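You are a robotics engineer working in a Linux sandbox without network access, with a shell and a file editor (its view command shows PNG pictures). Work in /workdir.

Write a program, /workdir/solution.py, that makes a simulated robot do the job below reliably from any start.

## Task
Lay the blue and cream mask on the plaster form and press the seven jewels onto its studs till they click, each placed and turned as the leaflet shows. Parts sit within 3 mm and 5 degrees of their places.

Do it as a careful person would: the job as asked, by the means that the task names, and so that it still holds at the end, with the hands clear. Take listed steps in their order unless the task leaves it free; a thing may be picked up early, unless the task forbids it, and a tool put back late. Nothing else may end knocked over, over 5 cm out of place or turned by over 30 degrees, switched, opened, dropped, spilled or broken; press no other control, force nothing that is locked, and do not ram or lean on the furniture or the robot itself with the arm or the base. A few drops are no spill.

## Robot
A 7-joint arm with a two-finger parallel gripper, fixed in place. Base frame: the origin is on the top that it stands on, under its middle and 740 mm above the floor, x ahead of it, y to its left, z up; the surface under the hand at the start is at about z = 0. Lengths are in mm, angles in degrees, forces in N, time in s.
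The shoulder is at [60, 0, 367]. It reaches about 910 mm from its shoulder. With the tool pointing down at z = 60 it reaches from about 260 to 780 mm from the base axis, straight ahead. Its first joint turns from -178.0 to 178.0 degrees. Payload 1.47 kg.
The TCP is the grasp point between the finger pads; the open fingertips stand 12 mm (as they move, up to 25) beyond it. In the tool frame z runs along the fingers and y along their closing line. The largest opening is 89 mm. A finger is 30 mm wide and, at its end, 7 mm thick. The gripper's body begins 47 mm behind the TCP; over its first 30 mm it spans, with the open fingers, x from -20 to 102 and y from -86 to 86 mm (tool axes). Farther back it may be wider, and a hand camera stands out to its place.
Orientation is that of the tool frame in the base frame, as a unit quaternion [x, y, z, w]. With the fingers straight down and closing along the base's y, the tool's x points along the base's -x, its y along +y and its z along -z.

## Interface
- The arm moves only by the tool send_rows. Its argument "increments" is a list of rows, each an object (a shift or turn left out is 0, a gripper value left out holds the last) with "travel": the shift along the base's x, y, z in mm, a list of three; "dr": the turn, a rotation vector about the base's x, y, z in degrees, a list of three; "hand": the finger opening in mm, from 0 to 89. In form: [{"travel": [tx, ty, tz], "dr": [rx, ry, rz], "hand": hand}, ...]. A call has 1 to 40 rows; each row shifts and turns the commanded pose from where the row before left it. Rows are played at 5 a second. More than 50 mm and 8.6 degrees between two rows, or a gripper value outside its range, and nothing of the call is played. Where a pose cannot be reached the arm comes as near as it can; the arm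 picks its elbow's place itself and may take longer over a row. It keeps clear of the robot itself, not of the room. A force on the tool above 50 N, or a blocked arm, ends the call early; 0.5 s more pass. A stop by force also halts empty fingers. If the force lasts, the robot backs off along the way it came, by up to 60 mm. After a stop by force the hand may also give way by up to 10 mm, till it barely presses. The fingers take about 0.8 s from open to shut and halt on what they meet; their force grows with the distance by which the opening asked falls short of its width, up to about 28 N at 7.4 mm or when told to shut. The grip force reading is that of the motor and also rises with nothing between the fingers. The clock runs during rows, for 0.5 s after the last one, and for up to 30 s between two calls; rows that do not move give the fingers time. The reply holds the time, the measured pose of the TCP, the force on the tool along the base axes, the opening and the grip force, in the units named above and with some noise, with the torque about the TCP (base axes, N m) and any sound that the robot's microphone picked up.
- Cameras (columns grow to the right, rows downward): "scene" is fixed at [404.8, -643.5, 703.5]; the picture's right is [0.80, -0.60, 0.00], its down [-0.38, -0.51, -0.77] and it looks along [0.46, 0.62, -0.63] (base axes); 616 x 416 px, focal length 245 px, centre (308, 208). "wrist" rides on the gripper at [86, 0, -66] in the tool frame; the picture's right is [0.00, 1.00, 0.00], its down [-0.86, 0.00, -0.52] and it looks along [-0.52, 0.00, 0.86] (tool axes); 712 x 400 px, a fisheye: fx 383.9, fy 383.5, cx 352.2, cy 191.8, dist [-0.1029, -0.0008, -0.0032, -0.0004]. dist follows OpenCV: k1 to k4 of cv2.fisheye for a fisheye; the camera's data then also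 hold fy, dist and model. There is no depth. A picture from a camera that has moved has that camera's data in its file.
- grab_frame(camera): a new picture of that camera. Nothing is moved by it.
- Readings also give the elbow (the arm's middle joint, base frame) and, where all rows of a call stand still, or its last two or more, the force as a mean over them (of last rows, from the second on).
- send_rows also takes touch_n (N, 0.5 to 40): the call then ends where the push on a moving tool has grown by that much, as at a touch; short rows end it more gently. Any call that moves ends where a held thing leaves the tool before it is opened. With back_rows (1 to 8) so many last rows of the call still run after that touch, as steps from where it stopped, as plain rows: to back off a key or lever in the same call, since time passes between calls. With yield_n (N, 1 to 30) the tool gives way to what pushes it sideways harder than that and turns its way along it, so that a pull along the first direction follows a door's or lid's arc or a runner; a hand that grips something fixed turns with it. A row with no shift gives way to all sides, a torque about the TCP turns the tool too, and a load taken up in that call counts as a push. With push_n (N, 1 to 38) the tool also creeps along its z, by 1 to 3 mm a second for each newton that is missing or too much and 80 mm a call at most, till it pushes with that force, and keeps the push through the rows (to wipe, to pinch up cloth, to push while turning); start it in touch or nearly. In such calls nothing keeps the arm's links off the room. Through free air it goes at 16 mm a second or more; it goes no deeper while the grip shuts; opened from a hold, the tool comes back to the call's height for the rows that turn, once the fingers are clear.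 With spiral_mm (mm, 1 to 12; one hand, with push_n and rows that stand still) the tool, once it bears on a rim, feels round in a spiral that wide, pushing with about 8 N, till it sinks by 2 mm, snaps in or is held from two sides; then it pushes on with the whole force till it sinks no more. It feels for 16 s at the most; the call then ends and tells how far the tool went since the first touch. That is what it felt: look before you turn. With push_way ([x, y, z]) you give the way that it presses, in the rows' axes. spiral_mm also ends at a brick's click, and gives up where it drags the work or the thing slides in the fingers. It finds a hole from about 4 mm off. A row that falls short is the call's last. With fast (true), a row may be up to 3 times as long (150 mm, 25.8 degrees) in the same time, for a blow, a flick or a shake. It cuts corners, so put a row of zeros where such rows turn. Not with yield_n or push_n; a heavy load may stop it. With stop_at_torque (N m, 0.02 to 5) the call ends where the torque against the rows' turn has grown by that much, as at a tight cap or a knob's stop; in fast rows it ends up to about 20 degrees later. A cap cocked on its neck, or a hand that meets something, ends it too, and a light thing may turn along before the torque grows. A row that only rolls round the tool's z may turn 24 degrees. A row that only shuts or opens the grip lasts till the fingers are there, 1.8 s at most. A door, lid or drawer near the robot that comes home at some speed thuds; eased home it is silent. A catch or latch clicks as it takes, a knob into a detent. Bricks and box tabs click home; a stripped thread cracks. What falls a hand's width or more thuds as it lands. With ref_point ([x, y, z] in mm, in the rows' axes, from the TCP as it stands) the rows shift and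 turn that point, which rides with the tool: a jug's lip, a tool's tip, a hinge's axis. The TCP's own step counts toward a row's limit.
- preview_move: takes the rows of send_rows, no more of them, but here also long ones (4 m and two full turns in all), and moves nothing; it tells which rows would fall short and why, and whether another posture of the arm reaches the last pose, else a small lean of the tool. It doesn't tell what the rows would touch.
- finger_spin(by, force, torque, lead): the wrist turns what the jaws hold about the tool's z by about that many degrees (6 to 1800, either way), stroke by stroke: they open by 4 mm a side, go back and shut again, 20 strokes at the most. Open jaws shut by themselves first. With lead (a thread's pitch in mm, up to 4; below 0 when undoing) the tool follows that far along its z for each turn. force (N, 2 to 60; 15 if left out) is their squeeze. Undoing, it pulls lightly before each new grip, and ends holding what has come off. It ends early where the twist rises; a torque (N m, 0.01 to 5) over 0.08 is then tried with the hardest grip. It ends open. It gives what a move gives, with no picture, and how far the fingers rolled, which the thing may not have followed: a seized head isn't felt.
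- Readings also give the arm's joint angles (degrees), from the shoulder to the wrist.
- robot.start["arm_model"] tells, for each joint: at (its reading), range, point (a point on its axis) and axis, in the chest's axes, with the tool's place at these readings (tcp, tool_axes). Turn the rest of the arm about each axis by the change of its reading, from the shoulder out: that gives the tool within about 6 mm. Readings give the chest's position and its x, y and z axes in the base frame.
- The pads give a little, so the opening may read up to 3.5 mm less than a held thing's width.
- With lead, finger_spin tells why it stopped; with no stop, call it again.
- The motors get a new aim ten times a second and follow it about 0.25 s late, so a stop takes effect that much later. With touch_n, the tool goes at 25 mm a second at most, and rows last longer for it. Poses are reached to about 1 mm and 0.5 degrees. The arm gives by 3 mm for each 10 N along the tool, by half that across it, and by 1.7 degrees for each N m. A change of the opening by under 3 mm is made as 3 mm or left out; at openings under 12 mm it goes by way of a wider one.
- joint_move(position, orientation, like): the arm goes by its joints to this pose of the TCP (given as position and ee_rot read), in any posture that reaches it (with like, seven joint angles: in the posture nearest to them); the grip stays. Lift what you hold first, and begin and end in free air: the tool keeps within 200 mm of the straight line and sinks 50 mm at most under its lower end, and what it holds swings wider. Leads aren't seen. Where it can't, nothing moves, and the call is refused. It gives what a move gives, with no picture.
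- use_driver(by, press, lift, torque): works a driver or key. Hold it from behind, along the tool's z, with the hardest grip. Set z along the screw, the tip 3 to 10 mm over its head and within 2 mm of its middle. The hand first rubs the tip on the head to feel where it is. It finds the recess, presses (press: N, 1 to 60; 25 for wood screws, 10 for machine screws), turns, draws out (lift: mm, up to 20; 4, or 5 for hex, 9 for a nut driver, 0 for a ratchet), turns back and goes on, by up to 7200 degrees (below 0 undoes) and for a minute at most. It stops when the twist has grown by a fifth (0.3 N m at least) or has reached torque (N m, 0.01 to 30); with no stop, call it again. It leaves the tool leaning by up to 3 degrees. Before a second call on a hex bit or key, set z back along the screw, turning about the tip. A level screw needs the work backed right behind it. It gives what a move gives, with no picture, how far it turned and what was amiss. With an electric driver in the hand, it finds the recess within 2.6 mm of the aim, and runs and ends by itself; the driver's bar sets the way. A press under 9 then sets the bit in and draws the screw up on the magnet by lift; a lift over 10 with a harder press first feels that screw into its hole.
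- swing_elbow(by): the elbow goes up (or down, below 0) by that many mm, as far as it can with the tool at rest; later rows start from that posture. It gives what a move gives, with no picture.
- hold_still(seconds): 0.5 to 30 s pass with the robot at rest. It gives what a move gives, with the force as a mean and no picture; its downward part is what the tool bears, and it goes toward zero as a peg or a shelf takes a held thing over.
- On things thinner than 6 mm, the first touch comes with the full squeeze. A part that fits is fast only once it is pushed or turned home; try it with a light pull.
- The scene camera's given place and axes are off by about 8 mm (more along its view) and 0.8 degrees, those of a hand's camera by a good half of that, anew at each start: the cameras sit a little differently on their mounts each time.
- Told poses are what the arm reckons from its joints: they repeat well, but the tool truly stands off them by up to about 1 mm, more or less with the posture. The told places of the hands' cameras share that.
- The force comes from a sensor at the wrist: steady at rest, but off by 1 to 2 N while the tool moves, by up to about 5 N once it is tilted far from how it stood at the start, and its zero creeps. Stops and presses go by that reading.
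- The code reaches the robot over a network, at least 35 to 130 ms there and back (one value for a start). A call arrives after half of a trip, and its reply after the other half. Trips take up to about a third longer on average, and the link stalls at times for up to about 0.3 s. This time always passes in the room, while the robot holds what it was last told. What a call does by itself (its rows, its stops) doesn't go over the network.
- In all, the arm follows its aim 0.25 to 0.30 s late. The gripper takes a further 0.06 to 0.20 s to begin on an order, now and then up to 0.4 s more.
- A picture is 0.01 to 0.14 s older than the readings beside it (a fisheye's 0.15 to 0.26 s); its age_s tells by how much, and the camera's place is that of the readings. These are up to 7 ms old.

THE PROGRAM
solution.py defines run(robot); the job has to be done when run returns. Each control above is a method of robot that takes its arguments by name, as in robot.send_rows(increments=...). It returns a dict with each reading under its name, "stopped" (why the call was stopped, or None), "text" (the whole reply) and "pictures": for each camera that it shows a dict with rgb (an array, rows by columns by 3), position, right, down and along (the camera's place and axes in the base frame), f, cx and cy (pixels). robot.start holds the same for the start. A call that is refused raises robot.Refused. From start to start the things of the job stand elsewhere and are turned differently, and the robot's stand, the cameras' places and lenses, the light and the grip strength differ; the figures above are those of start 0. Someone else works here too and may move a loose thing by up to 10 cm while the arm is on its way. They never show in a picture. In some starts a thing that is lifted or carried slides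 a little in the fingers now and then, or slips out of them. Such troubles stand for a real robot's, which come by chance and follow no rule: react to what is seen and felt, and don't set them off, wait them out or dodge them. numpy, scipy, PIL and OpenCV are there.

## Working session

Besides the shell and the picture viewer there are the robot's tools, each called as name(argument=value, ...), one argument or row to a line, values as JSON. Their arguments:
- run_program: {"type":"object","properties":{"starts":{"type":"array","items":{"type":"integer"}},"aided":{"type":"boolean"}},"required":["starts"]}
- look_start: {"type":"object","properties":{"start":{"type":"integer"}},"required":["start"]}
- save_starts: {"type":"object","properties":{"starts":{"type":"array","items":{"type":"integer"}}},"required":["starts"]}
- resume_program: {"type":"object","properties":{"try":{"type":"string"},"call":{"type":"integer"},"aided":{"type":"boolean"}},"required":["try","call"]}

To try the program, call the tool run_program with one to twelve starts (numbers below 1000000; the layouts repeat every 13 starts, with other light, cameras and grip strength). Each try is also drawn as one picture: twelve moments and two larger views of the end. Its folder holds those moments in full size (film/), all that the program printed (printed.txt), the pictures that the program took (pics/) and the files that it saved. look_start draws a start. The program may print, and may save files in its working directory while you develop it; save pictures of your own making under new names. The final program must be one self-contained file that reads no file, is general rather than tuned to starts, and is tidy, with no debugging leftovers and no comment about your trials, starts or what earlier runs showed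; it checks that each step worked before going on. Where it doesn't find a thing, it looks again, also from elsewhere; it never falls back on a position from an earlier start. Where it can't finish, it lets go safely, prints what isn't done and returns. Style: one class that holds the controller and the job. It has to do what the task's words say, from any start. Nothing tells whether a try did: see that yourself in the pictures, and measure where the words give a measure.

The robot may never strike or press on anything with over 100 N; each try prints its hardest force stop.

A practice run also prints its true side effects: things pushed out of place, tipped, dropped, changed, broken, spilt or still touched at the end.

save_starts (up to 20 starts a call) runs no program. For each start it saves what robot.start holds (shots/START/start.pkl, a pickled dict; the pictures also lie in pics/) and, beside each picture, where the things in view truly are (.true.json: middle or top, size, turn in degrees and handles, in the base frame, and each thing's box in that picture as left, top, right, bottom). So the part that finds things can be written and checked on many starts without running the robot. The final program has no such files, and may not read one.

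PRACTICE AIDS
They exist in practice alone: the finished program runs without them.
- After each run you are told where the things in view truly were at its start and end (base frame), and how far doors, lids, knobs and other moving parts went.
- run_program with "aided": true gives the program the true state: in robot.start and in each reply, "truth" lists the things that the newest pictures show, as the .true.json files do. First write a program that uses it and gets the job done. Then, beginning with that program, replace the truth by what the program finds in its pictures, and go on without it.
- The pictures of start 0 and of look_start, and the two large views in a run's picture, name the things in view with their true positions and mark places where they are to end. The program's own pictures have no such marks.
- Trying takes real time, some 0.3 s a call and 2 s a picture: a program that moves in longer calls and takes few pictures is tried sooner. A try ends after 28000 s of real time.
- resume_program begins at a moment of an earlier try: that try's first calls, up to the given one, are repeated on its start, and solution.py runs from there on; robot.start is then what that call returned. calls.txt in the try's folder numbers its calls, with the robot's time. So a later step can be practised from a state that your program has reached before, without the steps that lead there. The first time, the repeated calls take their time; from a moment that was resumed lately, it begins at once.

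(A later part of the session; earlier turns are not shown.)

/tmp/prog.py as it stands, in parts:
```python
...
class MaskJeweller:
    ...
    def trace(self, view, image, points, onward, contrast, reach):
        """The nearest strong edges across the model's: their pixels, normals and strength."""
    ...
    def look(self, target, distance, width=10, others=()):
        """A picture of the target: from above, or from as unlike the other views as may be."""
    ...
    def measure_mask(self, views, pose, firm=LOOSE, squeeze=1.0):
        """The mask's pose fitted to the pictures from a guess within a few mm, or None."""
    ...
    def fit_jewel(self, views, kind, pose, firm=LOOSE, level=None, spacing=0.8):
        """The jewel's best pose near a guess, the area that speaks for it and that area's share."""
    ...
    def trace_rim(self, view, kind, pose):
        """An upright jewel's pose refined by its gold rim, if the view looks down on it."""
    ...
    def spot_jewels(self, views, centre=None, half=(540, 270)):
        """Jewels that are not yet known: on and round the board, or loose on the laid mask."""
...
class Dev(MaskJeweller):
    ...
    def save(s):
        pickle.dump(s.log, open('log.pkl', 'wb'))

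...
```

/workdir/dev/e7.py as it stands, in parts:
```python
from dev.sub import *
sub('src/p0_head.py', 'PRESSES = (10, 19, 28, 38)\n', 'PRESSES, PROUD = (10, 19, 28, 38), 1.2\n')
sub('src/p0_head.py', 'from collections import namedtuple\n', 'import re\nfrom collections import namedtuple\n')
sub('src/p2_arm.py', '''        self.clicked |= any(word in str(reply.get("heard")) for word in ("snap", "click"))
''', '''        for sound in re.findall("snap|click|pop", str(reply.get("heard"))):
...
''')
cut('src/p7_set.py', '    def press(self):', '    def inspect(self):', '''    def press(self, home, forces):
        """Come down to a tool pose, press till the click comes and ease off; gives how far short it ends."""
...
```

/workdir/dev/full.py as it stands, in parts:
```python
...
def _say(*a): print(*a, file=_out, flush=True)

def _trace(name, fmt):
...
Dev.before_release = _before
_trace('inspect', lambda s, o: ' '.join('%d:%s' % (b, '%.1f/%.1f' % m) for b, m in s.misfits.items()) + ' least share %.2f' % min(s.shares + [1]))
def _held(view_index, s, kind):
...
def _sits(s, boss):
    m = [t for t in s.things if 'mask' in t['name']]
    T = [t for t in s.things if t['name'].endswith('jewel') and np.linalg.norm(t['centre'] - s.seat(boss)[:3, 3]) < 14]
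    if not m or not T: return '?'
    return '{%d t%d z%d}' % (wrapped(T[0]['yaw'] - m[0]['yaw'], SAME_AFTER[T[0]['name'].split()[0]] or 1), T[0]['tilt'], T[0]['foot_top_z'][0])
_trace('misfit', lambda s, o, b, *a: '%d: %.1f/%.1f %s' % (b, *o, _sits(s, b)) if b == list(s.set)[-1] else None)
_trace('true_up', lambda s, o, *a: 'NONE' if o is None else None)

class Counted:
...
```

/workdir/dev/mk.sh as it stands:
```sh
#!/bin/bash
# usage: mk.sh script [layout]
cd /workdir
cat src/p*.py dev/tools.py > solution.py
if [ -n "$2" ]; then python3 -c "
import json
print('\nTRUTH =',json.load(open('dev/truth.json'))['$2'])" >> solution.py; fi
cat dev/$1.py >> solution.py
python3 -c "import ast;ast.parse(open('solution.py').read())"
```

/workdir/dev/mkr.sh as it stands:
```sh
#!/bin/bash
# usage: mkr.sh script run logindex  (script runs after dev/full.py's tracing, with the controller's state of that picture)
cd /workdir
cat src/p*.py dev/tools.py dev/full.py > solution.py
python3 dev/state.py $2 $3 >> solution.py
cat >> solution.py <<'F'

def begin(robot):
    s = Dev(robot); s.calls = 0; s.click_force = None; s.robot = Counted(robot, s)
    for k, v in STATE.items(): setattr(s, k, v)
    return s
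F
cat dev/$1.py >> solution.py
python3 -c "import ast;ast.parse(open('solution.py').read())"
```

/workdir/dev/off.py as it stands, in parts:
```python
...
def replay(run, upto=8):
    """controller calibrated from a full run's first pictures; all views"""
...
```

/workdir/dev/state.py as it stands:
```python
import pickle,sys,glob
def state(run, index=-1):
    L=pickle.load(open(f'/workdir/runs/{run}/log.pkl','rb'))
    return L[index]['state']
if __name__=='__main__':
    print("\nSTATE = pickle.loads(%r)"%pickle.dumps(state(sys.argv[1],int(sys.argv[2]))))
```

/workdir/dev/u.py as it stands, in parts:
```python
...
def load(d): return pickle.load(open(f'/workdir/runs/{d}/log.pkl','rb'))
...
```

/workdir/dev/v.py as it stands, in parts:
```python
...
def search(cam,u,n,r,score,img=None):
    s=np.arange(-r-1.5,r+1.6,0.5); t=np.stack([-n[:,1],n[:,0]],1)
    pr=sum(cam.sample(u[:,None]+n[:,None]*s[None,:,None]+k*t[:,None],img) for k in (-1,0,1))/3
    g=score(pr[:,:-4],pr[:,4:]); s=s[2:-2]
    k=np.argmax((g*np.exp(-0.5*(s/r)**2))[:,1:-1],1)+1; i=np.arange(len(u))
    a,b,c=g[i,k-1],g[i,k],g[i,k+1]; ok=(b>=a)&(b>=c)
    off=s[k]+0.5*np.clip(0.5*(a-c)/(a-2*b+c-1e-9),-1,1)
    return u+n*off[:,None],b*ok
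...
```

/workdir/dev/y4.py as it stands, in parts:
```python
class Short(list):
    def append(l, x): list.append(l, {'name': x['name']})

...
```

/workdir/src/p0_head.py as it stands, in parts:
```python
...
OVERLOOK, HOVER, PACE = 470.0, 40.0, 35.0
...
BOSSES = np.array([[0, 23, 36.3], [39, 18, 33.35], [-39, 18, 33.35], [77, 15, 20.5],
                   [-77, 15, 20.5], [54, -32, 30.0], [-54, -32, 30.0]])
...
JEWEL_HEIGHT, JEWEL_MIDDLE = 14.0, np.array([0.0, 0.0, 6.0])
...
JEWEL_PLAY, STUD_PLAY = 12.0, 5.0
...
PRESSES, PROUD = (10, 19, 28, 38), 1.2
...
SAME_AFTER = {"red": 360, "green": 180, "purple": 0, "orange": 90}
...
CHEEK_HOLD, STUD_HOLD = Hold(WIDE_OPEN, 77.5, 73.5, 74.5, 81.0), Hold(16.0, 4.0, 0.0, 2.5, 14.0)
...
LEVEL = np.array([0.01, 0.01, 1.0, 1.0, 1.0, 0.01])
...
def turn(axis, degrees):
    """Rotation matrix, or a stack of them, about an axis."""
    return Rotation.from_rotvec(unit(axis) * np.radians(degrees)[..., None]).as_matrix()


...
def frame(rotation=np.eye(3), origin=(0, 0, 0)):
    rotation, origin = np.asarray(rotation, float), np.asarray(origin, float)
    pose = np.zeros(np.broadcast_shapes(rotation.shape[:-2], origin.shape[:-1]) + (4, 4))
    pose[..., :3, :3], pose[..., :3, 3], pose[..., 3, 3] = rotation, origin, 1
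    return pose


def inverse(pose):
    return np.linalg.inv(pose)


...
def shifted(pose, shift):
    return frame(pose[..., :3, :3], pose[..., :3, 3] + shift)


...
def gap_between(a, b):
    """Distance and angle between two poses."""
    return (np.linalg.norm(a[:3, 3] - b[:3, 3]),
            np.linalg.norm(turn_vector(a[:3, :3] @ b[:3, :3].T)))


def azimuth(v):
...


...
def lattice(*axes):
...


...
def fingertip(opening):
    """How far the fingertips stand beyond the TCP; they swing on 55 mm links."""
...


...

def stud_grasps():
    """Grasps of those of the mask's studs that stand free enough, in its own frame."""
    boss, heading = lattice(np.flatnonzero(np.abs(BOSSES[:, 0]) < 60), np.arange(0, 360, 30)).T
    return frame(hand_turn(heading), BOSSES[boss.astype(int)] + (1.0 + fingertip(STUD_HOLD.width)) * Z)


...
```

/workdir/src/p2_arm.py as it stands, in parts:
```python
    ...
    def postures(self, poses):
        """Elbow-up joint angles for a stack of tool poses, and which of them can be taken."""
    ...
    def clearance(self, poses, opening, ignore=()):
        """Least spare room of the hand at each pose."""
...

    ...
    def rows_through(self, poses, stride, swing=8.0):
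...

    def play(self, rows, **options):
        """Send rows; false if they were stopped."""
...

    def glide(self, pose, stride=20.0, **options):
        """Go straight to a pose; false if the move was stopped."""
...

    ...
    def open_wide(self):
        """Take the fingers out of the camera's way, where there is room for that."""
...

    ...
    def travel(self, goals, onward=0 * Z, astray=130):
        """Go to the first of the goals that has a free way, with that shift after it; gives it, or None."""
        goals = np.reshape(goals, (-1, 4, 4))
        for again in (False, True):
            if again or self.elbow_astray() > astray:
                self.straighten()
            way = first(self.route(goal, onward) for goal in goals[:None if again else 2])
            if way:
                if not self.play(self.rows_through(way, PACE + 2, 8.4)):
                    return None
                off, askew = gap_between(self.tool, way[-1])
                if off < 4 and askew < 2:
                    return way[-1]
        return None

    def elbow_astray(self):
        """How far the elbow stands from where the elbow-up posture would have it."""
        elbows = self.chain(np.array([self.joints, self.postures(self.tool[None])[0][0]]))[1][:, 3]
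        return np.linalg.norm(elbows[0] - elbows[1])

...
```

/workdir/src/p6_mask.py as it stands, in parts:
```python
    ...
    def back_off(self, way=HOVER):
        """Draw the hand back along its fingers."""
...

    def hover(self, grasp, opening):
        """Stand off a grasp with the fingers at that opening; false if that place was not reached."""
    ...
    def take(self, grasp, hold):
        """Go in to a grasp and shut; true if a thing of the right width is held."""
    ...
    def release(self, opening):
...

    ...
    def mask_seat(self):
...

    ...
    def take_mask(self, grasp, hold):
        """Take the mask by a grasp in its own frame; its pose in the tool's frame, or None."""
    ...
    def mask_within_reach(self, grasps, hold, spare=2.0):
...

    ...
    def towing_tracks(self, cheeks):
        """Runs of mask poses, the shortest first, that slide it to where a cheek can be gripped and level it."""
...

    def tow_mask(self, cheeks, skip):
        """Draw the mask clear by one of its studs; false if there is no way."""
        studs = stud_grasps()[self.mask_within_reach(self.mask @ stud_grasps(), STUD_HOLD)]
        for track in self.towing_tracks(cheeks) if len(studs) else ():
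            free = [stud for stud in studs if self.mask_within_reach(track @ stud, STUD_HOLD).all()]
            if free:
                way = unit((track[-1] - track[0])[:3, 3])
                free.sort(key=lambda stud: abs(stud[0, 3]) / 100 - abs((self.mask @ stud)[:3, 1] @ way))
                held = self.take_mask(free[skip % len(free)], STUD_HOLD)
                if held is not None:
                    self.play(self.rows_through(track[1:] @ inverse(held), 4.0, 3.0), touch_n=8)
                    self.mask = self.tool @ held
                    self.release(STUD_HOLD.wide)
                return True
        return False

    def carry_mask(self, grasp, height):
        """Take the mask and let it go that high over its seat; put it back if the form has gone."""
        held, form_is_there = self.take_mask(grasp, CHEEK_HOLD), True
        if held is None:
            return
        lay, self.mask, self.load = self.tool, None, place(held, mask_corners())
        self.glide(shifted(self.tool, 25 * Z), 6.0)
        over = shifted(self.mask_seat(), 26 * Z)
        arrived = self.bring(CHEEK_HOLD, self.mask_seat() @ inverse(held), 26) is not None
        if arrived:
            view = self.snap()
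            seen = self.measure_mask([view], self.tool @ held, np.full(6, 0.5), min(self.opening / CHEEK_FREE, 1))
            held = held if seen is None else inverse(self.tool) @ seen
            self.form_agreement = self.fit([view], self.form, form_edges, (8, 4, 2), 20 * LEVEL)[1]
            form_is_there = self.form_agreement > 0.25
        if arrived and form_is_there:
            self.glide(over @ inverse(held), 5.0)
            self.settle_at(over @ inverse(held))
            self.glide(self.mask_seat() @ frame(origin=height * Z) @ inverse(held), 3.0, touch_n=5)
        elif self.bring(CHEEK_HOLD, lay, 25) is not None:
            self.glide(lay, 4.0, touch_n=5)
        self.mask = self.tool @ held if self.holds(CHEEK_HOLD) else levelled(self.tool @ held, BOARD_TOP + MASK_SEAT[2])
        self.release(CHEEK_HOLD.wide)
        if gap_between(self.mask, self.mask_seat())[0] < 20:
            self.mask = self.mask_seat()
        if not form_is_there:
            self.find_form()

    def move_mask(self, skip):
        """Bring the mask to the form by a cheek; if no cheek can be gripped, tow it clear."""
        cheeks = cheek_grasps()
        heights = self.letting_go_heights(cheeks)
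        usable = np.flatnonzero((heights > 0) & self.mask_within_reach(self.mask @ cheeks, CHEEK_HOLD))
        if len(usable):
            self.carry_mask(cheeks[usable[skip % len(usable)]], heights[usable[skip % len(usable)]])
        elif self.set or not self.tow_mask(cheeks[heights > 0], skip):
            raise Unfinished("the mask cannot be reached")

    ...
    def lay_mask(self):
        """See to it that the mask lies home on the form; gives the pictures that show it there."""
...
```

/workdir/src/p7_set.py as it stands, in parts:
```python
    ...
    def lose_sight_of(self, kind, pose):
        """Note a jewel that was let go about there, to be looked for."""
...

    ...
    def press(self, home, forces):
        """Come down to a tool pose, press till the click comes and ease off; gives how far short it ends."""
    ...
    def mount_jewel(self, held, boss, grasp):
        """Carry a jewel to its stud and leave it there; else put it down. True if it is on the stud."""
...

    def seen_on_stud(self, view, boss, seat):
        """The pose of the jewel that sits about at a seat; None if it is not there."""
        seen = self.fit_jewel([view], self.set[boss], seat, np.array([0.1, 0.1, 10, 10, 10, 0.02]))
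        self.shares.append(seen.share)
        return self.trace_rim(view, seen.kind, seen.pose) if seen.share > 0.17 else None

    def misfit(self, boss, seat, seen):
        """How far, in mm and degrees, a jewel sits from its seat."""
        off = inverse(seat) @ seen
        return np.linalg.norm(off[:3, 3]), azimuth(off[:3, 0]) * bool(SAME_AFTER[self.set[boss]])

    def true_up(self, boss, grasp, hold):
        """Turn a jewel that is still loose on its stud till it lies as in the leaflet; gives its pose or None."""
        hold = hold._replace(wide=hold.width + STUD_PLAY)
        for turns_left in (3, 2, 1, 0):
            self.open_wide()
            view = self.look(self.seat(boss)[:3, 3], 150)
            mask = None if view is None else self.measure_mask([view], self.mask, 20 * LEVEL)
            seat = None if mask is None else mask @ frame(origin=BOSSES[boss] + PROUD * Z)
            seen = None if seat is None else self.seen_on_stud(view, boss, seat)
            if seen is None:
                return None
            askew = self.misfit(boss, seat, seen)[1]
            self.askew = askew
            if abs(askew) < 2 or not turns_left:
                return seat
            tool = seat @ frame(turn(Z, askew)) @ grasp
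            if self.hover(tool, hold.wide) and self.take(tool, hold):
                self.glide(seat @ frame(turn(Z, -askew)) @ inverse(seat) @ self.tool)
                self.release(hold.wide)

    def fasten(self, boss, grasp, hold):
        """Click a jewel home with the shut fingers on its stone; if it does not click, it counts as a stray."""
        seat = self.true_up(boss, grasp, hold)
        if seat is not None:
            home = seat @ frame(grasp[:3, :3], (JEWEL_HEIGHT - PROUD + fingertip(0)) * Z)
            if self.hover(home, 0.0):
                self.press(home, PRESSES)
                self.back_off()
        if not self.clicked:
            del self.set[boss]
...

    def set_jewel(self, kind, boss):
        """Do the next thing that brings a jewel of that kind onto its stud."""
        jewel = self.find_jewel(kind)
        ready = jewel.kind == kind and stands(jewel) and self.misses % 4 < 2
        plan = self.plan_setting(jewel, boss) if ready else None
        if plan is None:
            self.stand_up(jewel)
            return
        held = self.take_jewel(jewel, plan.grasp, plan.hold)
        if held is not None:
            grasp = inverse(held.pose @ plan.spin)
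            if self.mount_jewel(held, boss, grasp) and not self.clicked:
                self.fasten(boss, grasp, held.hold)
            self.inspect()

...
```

```bash
cd /workdir; cat > dev/e8.py <<'E'
from dev.sub import *
sub('src/p2_arm.py', '''            if way:
                if not self.play(self.rows_through(way, PACE + 2, 8.4)):
                    return None
                off, askew = gap_between(self.tool, way[-1])
''', '''            if way:
                if not self.play(self.rows_through(way, PACE + 2, 8.4)) and self.mishap():
                    return None
                off, askew = gap_between(self.tool, way[-1])
''')
sub('src/p2_arm.py', '''    def elbow_astray(self):''', '''    def mishap(self):
        """Whether the last move was stopped by a bump or by losing its load."""
        return self.load is not None or "left the tool" not in self.reply["stopped"]

    def elbow_astray(self):''')
E
dev/py dev/e8.py && dev/mk.sh full && echo built; cat > dev/tr.sh <<'E'
#!/bin/bash
# compact summary of traces
cd /workdir
for d in "$@"; do for r in runs/$d*; do echo "== $r"; python3 - $r <<'F'
import sys,re
out=[]
for l in open(sys.argv[1]+'/trace.txt'):
    l=l.strip()
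    n=re.match(r'\[(\d+)',l); n=n.group(1) if n else ''
    if ' press top True' in l: out.append('C'+re.search(r'(\d+):[-\d.]+!',l).group(1))
    elif ' press top' in l: out.append('\n  '+l[:150]+'\n')
    elif ' press seat' in l:
        z=float(re.search(r'3:([-\d.]+)!? ->',l).group(1)); out.append('| s%.1f%s'%(z,'C' if 'True' in l else ''))
    elif ' misfit ' in l:
        m=re.search(r'(\d): ([\d.]+)/([-\d.]+) (.*)',l); t=re.search(r'{(-?\d+) t(\d+) z(\d+)',l)
        out.append('m%s/%s'%(m.group(3),t.group(1) if t else '?'))
    elif 'let go' in l: out.append('put%s'%re.search(r'\((\d+)',l).group(1))
    elif ' slide ' in l:
        v=float(l.split()[2]); 
        if v>=1.2: out.append('slide%.1f'%v)
    elif 'HEARD' in l: out.append('[%s]%s'%(n,l.split('HEARD')[1]))
    elif 'left the tool' in l and 'play' in l: out.append('[%s]slip'%n)
    elif 'left the tool' in l: pass
    elif 'topple' in l: out.append('topple')
    elif 'tow_mask' in l: out.append('tow')
    elif 'carry_mask' in l: out.append('carry')
    elif 'look_round' in l: out.append('search')
    elif re.search('FAILED|NONE|stopped|take False|fmt failed',l): out.append('\n  '+re.sub('the force on the tool changed.*','touch',l)[:130]+'\n')
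print(' '.join(out))
F
done; done
E
chmod +x dev/tr.sh; dev/tr.sh 037
```

```text
built
== runs/037_start0
carry put81 | s-6.4 put1 | s-1.9 m-1.5/-1 C38 m-2.1/-1 | s-2.2 m-0.4/-1 C19 m-0.4/-1 | s-2.5 m1.4/2 C28 m1.2/2 | s-2.5 m-0.0/0 C28 m0.0/0 | s-2.1 m0.0/0 C28 m-0.0/0 | s-1.8 m-0.1/0 C19 m1.1/1 | s-2.2 m-0.2/0 C28 m0.1/1
== runs/037_start2
carry | s-0.9 m2.0/2 m0.7/1 C28 m0.9/1 | s-0.7 m0.2/0 C19 m0.8/0 put7 | s-1.2 m-0.3/0 C19 m-1.0/0 | s2.8 m0.0/0 C19 m0.0/0 | s-0.7 m-0.0/0 [450]slip m0.0/0 put0 | s0.1C m-0.0/0 put0 | s-0.3 m-0.6/0 C19 m0.5/0 put74 put74 put74 put74 | s-0.4 m-0.8/0 C28 m-0.3/0
== runs/037_start5

  [111|33] play stopped: stopped in row 4: touch
 tow tow carry put6 | s-1.7 m6.0/6 m-1.2/-1 C38 m-1.7/-1 put0 | s-1.7 m0.1/-1 C19 m0.5/-1 put6 | s-1.8 m0.2/1 C19 m0.9/1 | s-1.7 m0.0/0 C10 m0.0/0 | s-1.5 m-0.0/0 C19 m0.0/0 | s-1.5 m0.2/0 C19 m-0.0/0 | s-1.2 m0.2/0 C28 m-0.7/1
```

run_program(
  starts=[4,6,7,9],
  aided=true,
)

```text
start 4: the program ran to its end; ended at 1191 s after 753 calls; force stops 0; side effects: none; picture: runs/038_start4/film.png
truly, at the start (base frame, mm): plaster face form middle [310.0, 259.0, 37.0], turned 0.0 degrees; blue and cream mask middle [81.0, 368.0, 32.0], turned -176.0 degrees; red teardrop jewel middle [603.0, 357.0, 16.0], turned 110.0 degrees; green pointed jewel middle [447.0, 269.0, 16.0], turned -94.0 degrees; green pointed jewel middle [414.0, 177.0, 16.0], turned 2.0 degrees; purple round jewel middle [265.0, 134.0, 7.0], turned -59.0 degrees; purple round jewel middle [503.0, 400.0, 16.0], turned -127.0 degrees; orange square jewel middle [678.0, 303.0, 16.0], turned -128.0 degrees; orange square jewel middle [511.0, 204.0, 16.0], turned 104.0 degrees; jewel project board middle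 [310.0, 295.0, 5.0], turned 0.0 degrees
truly, at the end (base frame, mm): plaster face form middle [312.0, 255.0, 37.0], turned -2.0 degrees; blue and cream mask middle [312.0, 257.0, 46.0], turned -2.0 degrees; red teardrop jewel middle [313.0, 284.0, 67.0], turned -2.0 degrees; green pointed jewel middle [274.0, 277.0, 64.0], turned 179.0 degrees; green pointed jewel middle [352.0, 274.0, 64.0], turned -1.0 degrees; purple round jewel middle [235.0, 275.0, 51.0], turned -103.0 degrees; purple round jewel middle [389.0, 270.0, 51.0], turned -162.0 degrees; orange square jewel middle [257.0, 227.0, 61.0], turned -93.0 degrees; orange square jewel middle [365.0, 224.0, 61.0], turned 178.0 degrees; jewel project board middle [310.0, 295.0, 5.0], turned 0.0 degrees; jewel leaflet middle [216.0, 575.0, 133.0], turned 3.0 degrees
Done: the mask is on the form with all seven jewels.

start 6: the program ran to its end; ended at 871 s after 528 calls; force stops 0; side effects: none; picture: runs/038_start6/film.png
truly, at the start (base frame, mm): plaster face form middle [229.0, -336.0, 37.0], turned -46.0 degrees; blue and cream mask middle [256.0, -73.0, 32.0], turned -82.0 degrees; red teardrop jewel middle [192.0, -626.0, 16.0], turned 51.0 degrees; green pointed jewel middle [336.0, -637.0, 16.0], turned -77.0 degrees; green pointed jewel middle [238.0, -692.0, 16.0], turned -104.0 degrees; purple round jewel middle [191.0, -711.0, 16.0], turned 52.0 degrees; purple round jewel middle [363.0, -391.0, 16.0], turned 72.0 degrees; orange square jewel middle [395.0, -630.0, 16.0], turned -48.0 degrees; orange square jewel middle [294.0, -608.0, 16.0], turned -33.0 degrees; jewel project board middle [285.0, -319.0, 5.0], turned -88.0 degrees; jewel leaflet middle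 [578.0, -424.0, 133.0], turned -88.0 degrees
truly, at the end (base frame, mm): plaster face form middle [229.0, -336.0, 37.0], turned -46.0 degrees; blue and cream mask middle [230.0, -335.0, 46.0], turned -46.0 degrees; red teardrop jewel middle [249.0, -317.0, 67.0], turned -48.0 degrees; green pointed jewel middle [270.0, -351.0, 64.0], turned -46.0 degrees; green pointed jewel middle [217.0, -294.0, 64.0], turned -46.0 degrees; purple round jewel middle [188.0, -269.0, 51.0], turned 82.0 degrees; purple round jewel middle [294.0, -380.0, 52.0], turned 84.0 degrees; orange square jewel middle [170.0, -318.0, 61.0], turned -135.0 degrees; orange square jewel middle [245.0, -396.0, 61.0], turned -137.0 degrees; jewel project board middle [285.0, -319.0, 5.0], turned -88.0 degrees; jewel leaflet middle [578.0, -424.0, 133.0], turned -88.0 degrees
Done: the mask is on the form with all seven jewels.

start 7: the program ran to its end; ended at 1033 s after 639 calls; force stops 0; side effects: none; picture: runs/038_start7/film.png
truly, at the start (base frame, mm): plaster face form middle [566.0, 194.0, 37.0], turned -135.0 degrees; blue and cream mask middle [788.0, 313.0, 32.0], turned -122.0 degrees; red teardrop jewel middle [391.0, -142.0, 16.0], turned -121.0 degrees; green pointed jewel middle [492.0, 240.0, 16.0], turned -128.0 degrees; green pointed jewel middle [415.0, -105.0, 16.0], turned -2.0 degrees; purple round jewel middle [370.0, 10.0, 16.0], turned -98.0 degrees; purple round jewel middle [618.0, 57.0, 16.0], turned 42.0 degrees; orange square jewel middle [433.0, -39.0, 16.0], turned 167.0 degrees; orange square jewel middle [378.0, 166.0, 7.0], turned -24.0 degrees; jewel project board middle [592.0, 169.0, 5.0], turned -135.0 degrees
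truly, at the end (base frame, mm): plaster face form middle [566.0, 195.0, 37.0], turned -135.0 degrees; blue and cream mask middle [568.0, 194.0, 46.0], turned -135.0 degrees; red teardrop jewel middle [586.0, 175.0, 67.0], turned -134.0 degrees; green pointed jewel middle [608.0, 209.0, 64.0], turned -135.0 degrees; green pointed jewel middle [553.0, 154.0, 64.0], turned 45.0 degrees; purple round jewel middle [633.0, 238.0, 51.0], turned -58.0 degrees; purple round jewel middle [524.0, 129.0, 51.0], turned 79.0 degrees; orange square jewel middle [507.0, 178.0, 61.0], turned 135.0 degrees; orange square jewel middle [583.0, 255.0, 61.0], turned -135.0 degrees; jewel project board middle [592.0, 169.0, 5.0], turned -135.0 degrees; jewel leaflet middle [725.0, -73.0, 133.0], turned -140.0 degrees
Done: the mask is on the form with all seven jewels.

start 9: the program ran to its end; ended at 240 s after 134 calls; force stops 0; side effects: none; picture: runs/038_start9/film.png
truly, at the start (base frame, mm): plaster face form middle [609.0, 261.0, 37.0], turned 143.0 degrees; blue and cream mask middle [765.0, 386.0, 32.0], turned -128.0 degrees; red teardrop jewel middle [425.0, 194.0, 16.0], turned 160.0 degrees; green pointed jewel middle [441.0, -98.0, 16.0], turned 63.0 degrees; green pointed jewel middle [400.0, 129.0, 16.0], turned -160.0 degrees; purple round jewel middle [332.0, 58.0, 16.0], turned -38.0 degrees; purple round jewel middle [584.0, 41.0, 16.0], turned 151.0 degrees; orange square jewel middle [428.0, -55.0, 16.0], turned -14.0 degrees; orange square jewel middle [313.0, -70.0, 16.0], turned -40.0 degrees; jewel project board middle [606.0, 197.0, 5.0], turned -134.0 degrees; jewel leaflet middle [726.0, -42.0, 133.0], turned -137.0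 degrees
truly, at the end (base frame, mm): plaster face form middle [609.0, 261.0, 37.0], turned 143.0 degrees; blue and cream mask middle [606.0, 260.0, 52.0], turned 140.0 degrees; red teardrop jewel middle [425.0, 194.0, 16.0], turned 160.0 degrees; green pointed jewel middle [441.0, -98.0, 16.0], turned 63.0 degrees; green pointed jewel middle [400.0, 129.0, 16.0], turned -160.0 degrees; purple round jewel middle [332.0, 58.0, 16.0], turned -38.0 degrees; purple round jewel middle [584.0, 41.0, 16.0], turned 151.0 degrees; orange square jewel middle [428.0, -55.0, 16.0], turned -14.0 degrees; orange square jewel middle [313.0, -70.0, 16.0], turned -40.0 degrees; jewel project board middle [606.0, 197.0, 5.0], turned -134.0 degrees; jewel leaflet middle [726.0, -42.0, 133.0], turned -137.0 degrees
Stopped: the mask cannot be reached.
Not done: the mask is not on the form; a red jewel is not on its stud; a green jewel is not on its stud; a green jewel is not on its stud; a purple jewel is not on its stud; a purple jewel is not on its stud; a orange jewel is not on its stud; a orange jewel is not on its stud.
```

```bash
cd /workdir; dev/tr.sh 038; grep -v identify runs/038_start9/trace.txt | cut -c1-200
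```

```text
== runs/038_start4
carry | s-0.5 m-0.9/-1 C19 m-0.3/-1 | s-0.7C m0.2/0 | s-1.1 m-0.0/0 C28 m1.1/0 slide2.0 put0 m0.8/0 slide1.3 put0 m1.0/0 | s-1.3 m0.0/0 [421]slip C28 m0.0/0 put81 | s-1.8 m-0.0/0 C28 m-0.0/0 slide1.6 put0 m-0.0/0 slide1.3 put0 m-0.0/0 | s-1.3 m0.2/0 C28 m-2.5/0 | s-1.7 m-0.3/0 C19 m-3.5/-1
== runs/038_start6

  [10|3] travel FAILED [324.9 -42.2 380.9] yaw -9.0 tilt 162.2 None
 carry | s-1.3 m-1.1/-1 C28 m-2.1/-1 | s-1.6 m1.2/1 C38 m1.0/1 | s-1.4 m0.7/0 C19 m-0.5/0 | s-1.3 m-0.0/0 C28 m0.0/0 | s0.3C m-0.0/0 | s-0.5 m0.5/1 C19 m5.9/0 | s-0.1 m1.3/1 C28 m-0.4/1
== runs/038_start7
carry | s-1.8 m0.5/1 C28 m0.1/1 | s-2.1 m0.0/-1 C28 m-1.0/0 put0 | s-2.0 m-0.3/0 C28 m0.4/0 | s-1.7 m0.0/0 C19 m-0.0/0 | s-2.0 m-0.0/0 C28 m-0.0/0 | s-1.2 m-0.8/0 C28 m0.4/0 search slide4.2 put0 m1.4/0 | s-0.8 m-0.6/0 C28 m-1.4/0
== runs/038_start9

  [4|1] travel FAILED [357.3  -9.6 369. ] yaw -1.8 tilt 148.9 None
 carry tow
[2|1] straighten 
[4|1] straighten 
[4|1] travel FAILED [357.3  -9.6 369. ] yaw -1.8 tilt 148.9 None
[24|8] find_form [609.5 260.4  10.6] yaw 142.0 tilt 0.0{plaste [609 261  37] y143 t0}
[38|12] straighten 
[58|18] straighten 
[78|24] straighten 
[102|32] find_mask [765.  385.7   9.2] yaw -129.1 tilt 0.1{blue a [765 386  32] y-128 t0} 0.89
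[105|33] measure_mask moved [0.  0.7 0.2] [-0.  -0.2 -0. ] 0.93
[112|33] take True want 77.5 got 77.2
[116|34] measure_mask moved [-1.7 -0.5 -0. ] [ 0.1 -0.3  0.2] 0.91
[124|34] carry_mask height 6 form agreement 0.63
[133|37] find_mask [608.  259.7  29.9] yaw 139.2 tilt 5.3{blue a [606 260  52] y140 t5} 0.96
[133|37] follow_form rel seat [ 0.8 -0.   5.5] [-4.2  3.2 -2.7]
[133|37] tow_mask False [608.  259.7  29.9] yaw 139.2 tilt 5.3
```

View /workdir/runs/038_start9/film.png

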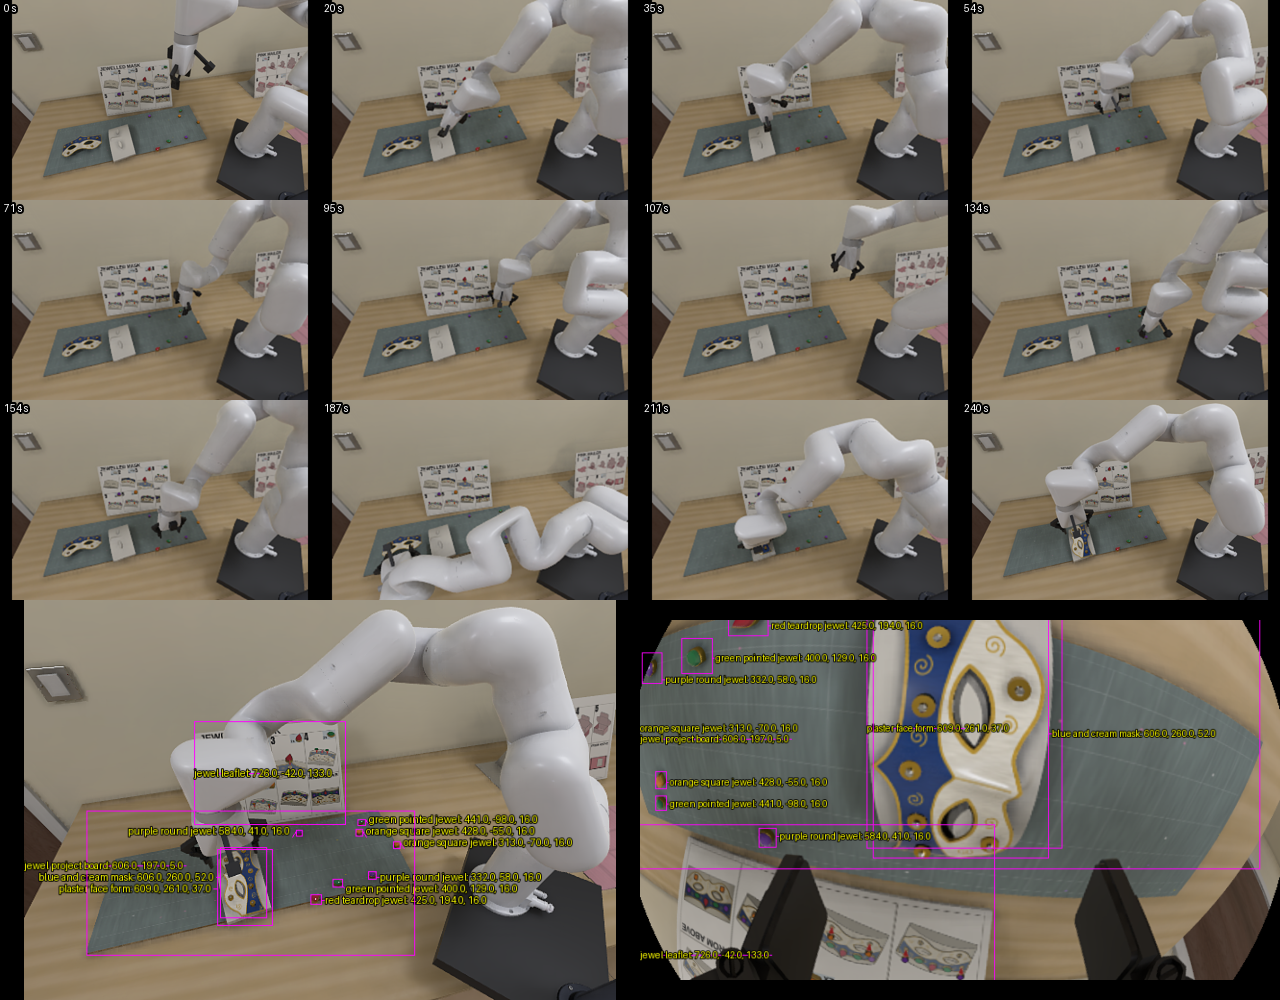

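```bash
cd /workdir; cat > dev/e9.py <<'E'
from dev.sub import *
cut('src/p6_mask.py', '    def tow_mask(self, cheeks, skip):', '    def carry_mask(', '''    def settling_track(self):
        """Mask poses that draw a mask perched on the form over its seat, and then down onto it."""
        seat = self.mask_seat()
        off = inverse(seat) @ self.mask
        over = frame(turn(Z, -azimuth(off[:3, 0])) @ off[:3, :3], (off[2, 3] + 1) * Z)
        return np.array([self.mask, seat @ over, seat])

    def tow_mask(self, tracks, skip):
        """Draw the mask along one of the tracks by a bare stud; false if there is no way."""
        studs = stud_grasps([boss for boss in range(len(BOSSES)) if boss not in self.set])
        studs = studs[self.mask_within_reach(self.mask @ studs, STUD_HOLD)]
        for track in tracks if len(studs) else ():
            free = studs[[self.mask_within_reach(track @ stud, STUD_HOLD).all() for stud in studs]]
            if len(free):
                start, end = track[0] @ free, track[-1] @ free
                pull = np.abs(np.sum(start[:, :2, 1] * (end - start)[:, :2, 3], 1))
                order = np.argsort(np.abs(free[:, 0, 3]) / 200 - pull / (pull.max() + 0.1))
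                held = self.take_mask(free[order[2 * skip % len(free)]], STUD_HOLD)
                if held is not None:
                    self.play(self.rows_through(track[1:] @ inverse(held), 4.0, 3.0), touch_n=8)
                    self.mask = self.tool @ held
                    self.release(STUD_HOLD.wide)
                return True
        return False

''')
sub('src/p6_mask.py', '''        elif self.set or not self.tow_mask(cheeks[heights > 0], skip):
            raise''', '''            return
        perched = np.all(np.less(gap_between(self.mask, self.mask_seat()), 25))
        if not self.tow_mask([self.settling_track()] if perched else self.towing_tracks(cheeks[heights > 0]), skip):
            raise''')
sub('src/p6_mask.py', 'if no cheek can be gripped, tow it clear.', 'if no cheek can be gripped, tow it home or clear.')
sub('src/p0_head.py', '''def stud_grasps():
    """Grasps of those of the mask's studs that stand free enough, in its own frame."""
    boss, heading = lattice(np.flatnonzero(np.abs(BOSSES[:, 0]) < 60), np.arange(0, 360, 30)).T
''', '''def stud_grasps(bosses):
    """Grasps, in the mask's frame, of the studs of those of the bosses that stand free enough."""
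    boss, heading = lattice([boss for boss in bosses if abs(BOSSES[boss, 0]) < 60], np.arange(0, 360, 30)).T
''')
cut('src/p7_set.py', '    def seen_on_stud(', '    def set_jewel(', '''    def seen_on_stud(self, view, boss, seat):
        """The pose of the jewel that sits about at a seat; None if it is not there."""
        seen = self.fit_jewel([view], self.set[boss], seat, np.array([0.1, 0.1, 10, 10, 10, 0.02]))
        self.shares.append(seen.share)
        return seen.pose if seen.share > 0.17 else None

    def check_fit(self, boss):
        """Measure from close above how far, in mm and degrees, a jewel sits off its seat; gives the seat or None."""
        self.open_wide()
        view = self.look(self.seat(boss)[:3, 3], 150)
        mask = None if view is None else self.measure_mask([view], self.mask, 20 * LEVEL)
        if mask is None:
            return None
        kind, seat = self.set[boss], mask @ frame(origin=BOSSES[boss] + (0 if self.clicked else PROUD) * Z)
        seen = self.seen_on_stud(view, boss, seat)
        if seen is None:
            return None
        off = inverse(seat) @ self.trace_rim(view, kind, seen)
        self.misfits[boss] = np.linalg.norm(off[:3, 3]), azimuth(off[:3, 0]) * bool(SAME_AFTER[kind])
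        return seat

    def true_up(self, boss, grasp, hold):
        """Turn a jewel that is still loose on its stud till it lies as in the leaflet; gives its seat or None."""
        hold = hold._replace(wide=hold.width + STUD_PLAY)
        for turns_left in (3, 2, 1, 0):
            seat = self.check_fit(boss)
            if seat is None or self.clicked or abs(self.misfits[boss][1]) < 2 or not turns_left:
                return seat
            askew = frame(turn(Z, self.misfits[boss][1]))
            if self.hover(seat @ askew @ grasp, hold.wide) and self.take(seat @ askew @ grasp, hold):
                self.glide(seat @ inverse(seat @ askew) @ self.tool)
                self.release(hold.wide)

    def fasten(self, boss, grasp, hold):
        """Click a jewel home with the shut fingers on its stone; if it does not click, it counts as a stray."""
        seat = self.true_up(boss, grasp, hold)
        if seat is not None and not self.clicked:
            home = seat @ frame(grasp[:3, :3], (JEWEL_HEIGHT - PROUD + fingertip(0)) * Z)
            if self.hover(home, 0.0):
                self.press(home, PRESSES)
                self.back_off()
        if not self.clicked:
            del self.set[boss]

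    def inspect(self):
        """Check the mask and the jewels on and beside it; a jewel that is gone is to be set again."""
        views = self.lay_mask()
        self.shares = []
        for boss in list(self.set):
            if all(self.seen_on_stud(view, boss, self.seat(boss)) is None for view in views):
                self.lose_sight_of(self.set.pop(boss), self.seat(boss))
        self.loose += self.spot_jewels(views, self.form, (130, 90))

''')
sub('src/p7_set.py', 'if self.mount_jewel(held, boss, grasp) and not self.clicked:', 'if self.mount_jewel(held, boss, grasp):')
sub('dev/full.py', """_trace('misfit', lambda s, o, b, *a: '%d: %.1f/%.1f %s' % (b, *o, _sits(s, b)) if b == list(s.set)[-1] else None)""",
 """_trace('check_fit', lambda s, o, b: 'misfit %d: %.1f/%.1f %s' % (b, *s.misfits[b], _sits(s, b)) if o is not None else 'NONE')""")
sub('dev/full.py', """' '.join('%d:%s' % (b, '%.1f/%.1f' % m) for b, m in s.misfits.items())""", """' '.join(_sits(s, b) for b in s.set)""")
sub('dev/full.py', "_trace('true_up', lambda s, o, *a: 'NONE' if o is None else None)\n", "")
E
dev/py dev/e9.py; cat > dev/w1.py <<'E'


def run(robot):
    s = begin(robot)
    try:
        s.lay_mask(); print('home')
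    except Unfinished as e: print(e)
    s.save()
E
dev/mkr.sh w1 038_start9 36 && echo ok
```

```text
ok
```

resume_program(
  try="038_start9",
  call=133,
  aided=true,
)

```text
start 9: the program ran to its end; ended at 287 s after 36 calls; force stops 0; side effects: none; picture: runs/039_start9/film.png
truly, at the start (base frame, mm): plaster face form middle [609.0, 261.0, 37.0], turned 143.0 degrees; blue and cream mask middle [765.0, 386.0, 32.0], turned -128.0 degrees; red teardrop jewel middle [425.0, 194.0, 16.0], turned 160.0 degrees; green pointed jewel middle [441.0, -98.0, 16.0], turned 63.0 degrees; green pointed jewel middle [400.0, 129.0, 16.0], turned -160.0 degrees; purple round jewel middle [332.0, 58.0, 16.0], turned -38.0 degrees; purple round jewel middle [584.0, 41.0, 16.0], turned 151.0 degrees; orange square jewel middle [428.0, -55.0, 16.0], turned -14.0 degrees; orange square jewel middle [313.0, -70.0, 16.0], turned -40.0 degrees; jewel project board middle [606.0, 197.0, 5.0], turned -134.0 degrees; jewel leaflet middle [726.0, -42.0, 133.0], turned -137.0 degrees
truly, at the end (base frame, mm): plaster face form middle [609.0, 261.0, 37.0], turned 143.0 degrees; blue and cream mask middle [608.0, 259.0, 46.0], turned 143.0 degrees; red teardrop jewel middle [425.0, 194.0, 16.0], turned 160.0 degrees; green pointed jewel middle [441.0, -98.0, 16.0], turned 63.0 degrees; green pointed jewel middle [400.0, 129.0, 16.0], turned -160.0 degrees; purple round jewel middle [332.0, 58.0, 16.0], turned -38.0 degrees; purple round jewel middle [584.0, 41.0, 16.0], turned 151.0 degrees; orange square jewel middle [428.0, -55.0, 16.0], turned -14.0 degrees; orange square jewel middle [313.0, -70.0, 16.0], turned -40.0 degrees; jewel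 project board middle [606.0, 197.0, 5.0], turned -134.0 degrees; jewel leaflet middle [726.0, -42.0, 133.0], turned -137.0 degrees
home
```

```bash
cd /workdir; cut -c1-170 runs/039_start9/trace.txt; cat > dev/w2.py <<'E'


def run(robot):
    s = begin(robot); rng = np.random.default_rng(3)
    try:
        s.lay_mask()
        for n in range(10):
            boss = [5, 6, 1, 2][n % 4]
            studs = stud_grasps([boss]); studs = studs[s.mask_within_reach(s.mask @ studs, STUD_HOLD)]
            held = s.take_mask(studs[rng.integers(len(studs))], STUD_HOLD)
            if held is not None:
                s.glide(shifted(s.tool, 11 * Z), 2.0)
                s.glide(shifted(s.tool, turn(Z, rng.uniform(0, 360)) @ X * rng.uniform(3, 9)), 2.0)
                s.release(16)
            _say('--- perch', n)
            s.lay_mask()
    except Unfinished as e: print(e)
    s.log = s.log[-10:]; s.save()
E
dev/mkr.sh w2 038_start9 36 && echo ok
```

```text
[9|3] find_mask [608.2 259.4  29.7] yaw 139.2 tilt 4.9{blue a [606 260  52] y140 t5} 0.94
[9|3] follow_form rel seat [0.9 0.1 5.5] [-4.   3.1 -2.8]
[14|4] measure_mask moved [-0.3  0.3  0. ] [-0.1 -0.  -0.2] 0.96
[21|4] take True want 4.0 got 4.8
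[25|4] tow_mask True [608.5 258.4  24.8] yaw 142.5 tilt 0.2
[36|7] find_mask [608.6 259.1  23.7] yaw 142.1 tilt 0.2{blue a [608 259  46] y143 t0} 0.96
[36|7] follow_form rel seat [ 0.1  0.4 -0.6] [0.  0.1 0.1]
ok
```

resume_program(
  try="038_start9",
  call=133,
  aided=true,
)

```text
start 9: the program crashed; ended at 295 s after 36 calls; force stops 0; side effects: none; picture: runs/040_start9/film.png
truly, at the start (base frame, mm): plaster face form middle [609.0, 261.0, 37.0], turned 143.0 degrees; blue and cream mask middle [765.0, 386.0, 32.0], turned -128.0 degrees; red teardrop jewel middle [425.0, 194.0, 16.0], turned 160.0 degrees; green pointed jewel middle [441.0, -98.0, 16.0], turned 63.0 degrees; green pointed jewel middle [400.0, 129.0, 16.0], turned -160.0 degrees; purple round jewel middle [332.0, 58.0, 16.0], turned -38.0 degrees; purple round jewel middle [584.0, 41.0, 16.0], turned 151.0 degrees; orange square jewel middle [428.0, -55.0, 16.0], turned -14.0 degrees; orange square jewel middle [313.0, -70.0, 16.0], turned -40.0 degrees; jewel project board middle [606.0, 197.0, 5.0], turned -134.0 degrees; jewel leaflet middle [726.0, -42.0, 133.0], turned -137.0 degrees
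truly, at the end (base frame, mm): plaster face form middle [609.0, 261.0, 37.0], turned 143.0 degrees; blue and cream mask middle [608.0, 259.0, 46.0], turned 143.0 degrees; red teardrop jewel middle [425.0, 194.0, 16.0], turned 160.0 degrees; green pointed jewel middle [441.0, -98.0, 16.0], turned 63.0 degrees; green pointed jewel middle [400.0, 129.0, 16.0], turned -160.0 degrees; purple round jewel middle [332.0, 58.0, 16.0], turned -38.0 degrees; purple round jewel middle [584.0, 41.0, 16.0], turned 151.0 degrees; orange square jewel middle [428.0, -55.0, 16.0], turned -14.0 degrees; orange square jewel middle [313.0, -70.0, 16.0], turned -40.0 degrees; jewel project board middle [606.0, 197.0, 5.0], turned -134.0 degrees; jewel leaflet middle [726.0, -42.0, 133.0], turned -137.0 degrees
Traceback (most recent call last):
  File "solution.py", line 1988, in run
    held = s.take_mask(studs[rng.integers(len(studs))], STUD_HOLD)
                             ~~~~~~~~~~~~^^^^^^^^^^^^
  File "numpy/random/_generator.pyx", line 677, in numpy.random._generator.Generator.integers
  File "numpy/random/_bounded_integers.pyx", line 1334, in numpy.random._bounded_integers._rand_int64
ValueError: high <= 0
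```

```bash
cd /workdir; grep -E "perch|rel seat|tow|carry|stopped|FAILED|take False" runs/040_start9/trace.txt | cut -c1-100
```

```text
[9|3] follow_form rel seat [ 0.8 -0.   5.5] [-4.3  3.  -2.8]
[25|4] tow_mask True [607.9 258.3  24.7] yaw 142.1 tilt 0.7
[36|7] follow_form rel seat [ 0.2  0.5 -0.8] [0.2 0.2 0.2]
```

```bash
cd /workdir; sed -i 's/^            held = s.take_mask(studs/            if not len(studs): _say("--- perch none", boss); continue\n            held = s.take_mask(studs/; s/range(10)/range(14)/' dev/w2.py; dev/mkr.sh w2 038_start9 36 && echo ok
```

```text
ok
```

resume_program(
  try="038_start9",
  call=133,
  aided=true,
)

```text
start 9: the program ran to its end; ended at 295 s after 36 calls; force stops 0; side effects: none; picture: runs/041_start9/film.png
truly, at the start (base frame, mm): plaster face form middle [609.0, 261.0, 37.0], turned 143.0 degrees; blue and cream mask middle [765.0, 386.0, 32.0], turned -128.0 degrees; red teardrop jewel middle [425.0, 194.0, 16.0], turned 160.0 degrees; green pointed jewel middle [441.0, -98.0, 16.0], turned 63.0 degrees; green pointed jewel middle [400.0, 129.0, 16.0], turned -160.0 degrees; purple round jewel middle [332.0, 58.0, 16.0], turned -38.0 degrees; purple round jewel middle [584.0, 41.0, 16.0], turned 151.0 degrees; orange square jewel middle [428.0, -55.0, 16.0], turned -14.0 degrees; orange square jewel middle [313.0, -70.0, 16.0], turned -40.0 degrees; jewel project board middle [606.0, 197.0, 5.0], turned -134.0 degrees; jewel leaflet middle [726.0, -42.0, 133.0], turned -137.0 degrees
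truly, at the end (base frame, mm): plaster face form middle [609.0, 261.0, 37.0], turned 143.0 degrees; blue and cream mask middle [608.0, 259.0, 46.0], turned 143.0 degrees; red teardrop jewel middle [425.0, 194.0, 16.0], turned 160.0 degrees; green pointed jewel middle [441.0, -98.0, 16.0], turned 63.0 degrees; green pointed jewel middle [400.0, 129.0, 16.0], turned -160.0 degrees; purple round jewel middle [332.0, 58.0, 16.0], turned -38.0 degrees; purple round jewel middle [584.0, 41.0, 16.0], turned 151.0 degrees; orange square jewel middle [428.0, -55.0, 16.0], turned -14.0 degrees; orange square jewel middle [313.0, -70.0, 16.0], turned -40.0 degrees; jewel project board middle [606.0, 197.0, 5.0], turned -134.0 degrees; jewel leaflet middle [726.0, -42.0, 133.0], turned -137.0 degrees
```

```bash
cd /workdir; grep -E "perch|rel seat|tow|carry|stopped|FAILED|take False" runs/041_start9/trace.txt | cut -c1-100
```

```text
[9|3] follow_form rel seat [ 0.9 -0.1  5.4] [-4.   3.  -2.8]
[25|4] tow_mask True [608.1 258.7  24.2] yaw 142.1 tilt 0.4
[36|7] follow_form rel seat [ 0.2  0.5 -0.8] [ 0.2  0.2 -0. ]
--- perch none 5
--- perch none 6
--- perch none 1
--- perch none 2
--- perch none 5
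--- perch none 6
--- perch none 1
--- perch none 2
--- perch none 5
--- perch none 6
--- perch none 1
--- perch none 2
--- perch none 5
--- perch none 6
```

```bash
cd /workdir; cat dev/off.py | head -60; cat > dev/q2.py <<'E'
from dev.off import *
s, get, L = replay('039_start9')
v = get(-1)
s.mask = s.mask_seat() @ frame(origin=(0,0,-0.8))
for b in (0,1,2,5,6):
    st = stud_grasps([b]); P = s.mask @ st
    print(b, s.clearance(P, 16, ['mask']).round(1), s.postures(P)[1]*1, s.mask_within_reach(P, STUD_HOLD)*1)
E
dev/py dev/q2.py
```

```text
"""offline: load the program's parts with a fake robot"""
import pickle, glob, json, numpy as np, cv2
np.set_printoptions(suppress=True, linewidth=190, precision=2)
src = ''.join(open(f).read() for f in sorted(glob.glob('/workdir/src/p*.py'))) + open('/workdir/dev/tools.py').read()
open('/tmp/prog.py', 'w').write(src)
import sys; sys.path.insert(0, '/tmp')
from prog import *
from dev.u import grid, up, load
TR = json.load(open('/workdir/dev/truth.json'))
def fake(n=0):
    return Dev(SimpleNamespace(start=pickle.load(open(f'/workdir/shots/{n}/start.pkl', 'rb'))))
RUNS = ['016_start13', '016_start1', '015_start2', '016_start16', '016_start17', '016_start18', '016_start6', '016_start7', '015_start8', '016_start22', '016_start23', '015_start24', '016_start12']
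def data(run, mount=True):
    """(controller, list of views with .name/.truth); board, white and the cached mount are set"""
    import os
    n = int(run.split('start')[1]); s = fake(n % 13); s.log = None; L = load(run); V = []
    f = f'/workdir/dev/cache/{run}.pkl'; C = pickle.load(open(f, 'rb')) if os.path.exists(f) else {}
    if mount and 'mount' in C: s.mount, s.calibrated = C['mount'], True
    for l in L:
        s.tool, s.opening = l['tool'], l['opening']; v = s.view_of(l['pic']); v.name = l['name']; v.truth = l['truth']; V.append(v)
    s.overview = [v for v in V if v.name == 'over'][-3:]
    if 'white' in C:
        s.white, s.board = C['white'], C['board']
        if mount:
            for k in ('form', 'mask', 'leaflet'): setattr(s, k, C.get(k))
    else:
        s.place_board(s.overview); cache(run, white=s.white, board=s.board)
    s.T = TR[str(n % 13)]
    return s, V
def cache(run, **k):
    import os
    os.makedirs('/workdir/dev/cache', exist_ok=True); f = f'/workdir/dev/cache/{run}.pkl'
    C = pickle.load(open(f, 'rb')) if os.path.exists(f) else {}; C.update(k); pickle.dump(C, open(f, 'wb'))
def tpose(t): return frame(turn(Z, t['yaw']), [*t['centre'][:2], t['foot_top_z'][0]])
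def show(ims, n, name='a'): cv2.imwrite(f'/workdir/pics/{name}.png', grid([np.clip(i, 0, 255).astype(np.uint8)[..., ::-1] for i in ims], n))
PAL = dict(board=(60, 90, 90), pale=(230, 230, 230), wood=(150, 120, 110), blue=(0, 60, 255), gold=(255, 255, 0), orange=(255, 120, 0), red=(255, 0, 0), green=(0, 200, 0), purple=(170, 0, 255))
def paint(s, v): return sum(s.colour(v, k)[..., None] * np.float32(c) for k, c in PAL.items())
def overlay(s, v, k, p, h=40, f=3, img=None):
    u = s.project(v, place(p, JEWEL_MIDDLE)); u = np.round(u)
    im = up(cv2.getRectSubPix(np.float32(v.rgb if img is None else img), (2 * h + 1, 2 * h + 1), tuple(map(float, u))), f).clip(0, 255).astype(np.uint8).copy()
    e = outline(k); eye = place(inverse(p), s.eye(v))
    def px(P): return np.round(((s.project(v, place(p, P)) - u + h + .5) * f - .5) * 16).astype(np.int32)
    C = jewel_corners(k)
    cv2.polylines(im, [cv2.convexHull(px(C))], True, (255, 255, 255), 1, cv2.LINE_AA, 4)
    cv2.polylines(im, [cv2.convexHull(px(C[C[:, 2] >= STONE_RINGS[0][1]]))], True, (0, 255, 255), 1, cv2.LINE_AA, 4)
    return im
def replay(run, upto=8):
    """controller calibrated from a full run's first pictures; all views"""
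    n = int(run.split('start')[1]); s = fake(n % 13); s.log = None; L = load(run); V = []
    for l in L:
        s.tool, s.opening = l['tool'], l['opening']
        if 'state' in l:
            s.mount, s.calibrated, s.white = l['state']['mount'], l['state']['calibrated'], l['state']['white']
        v = SimpleNamespace(l=l); V.append(v)
    def get(i):
        l = L[i]; s.tool, s.opening = l['tool'], l['opening']
        for k, x in l.get('state', {}).items(): setattr(s, k, x)
        v = s.view_of(l['pic']); v.truth = l['truth']; v.name = l['name']; return v
    return s, get, L
def dots(s, v, P, f=2, col=(255, 0, 0), im=None):
0 [3.8 3.8 3.8 4.  3.8 3.8 3.8 3.8 3.8 4.  3.8 3.8] [1 1 0 1 1 1 1 1 1 1 1 1] [1 1 0 1 1 1 1 1 1 1 1 1]
1 [ 0.8 -3.2 -1.1  1.4 -3.2 -1.7  0.8 -3.2 -1.1  1.4 -3.2 -1.7] [1 1 0 1 1 1 1 1 1 1 1 1] [0 0 0 0 0 0 0 0 0 0 0 0]
2 [ 0.8 -1.7 -3.2  1.4 -1.1 -3.2  0.8 -1.7 -3.2  1.4 -1.1 -3.2] [1 1 0 1 1 1 1 1 1 1 1 1] [0 0 0 0 0 0 0 0 0 0 0 0]
5 [-1.   1.3 -2.5 -1.   1.3 -2.5 -1.   1.3 -2.5 -1.   1.3 -2.5] [1 1 0 1 1 1 1 1 1 1 1 1] [0 0 0 0 0 0 0 0 0 0 0 0]
6 [-1.  -2.5  1.3 -1.  -2.5  1.3 -1.  -2.5  1.3 -1.  -2.5  1.3] [1 1 0 1 1 1 1 1 1 1 1 1] [0 0 0 0 0 0 0 0 0 0 0 0]
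```

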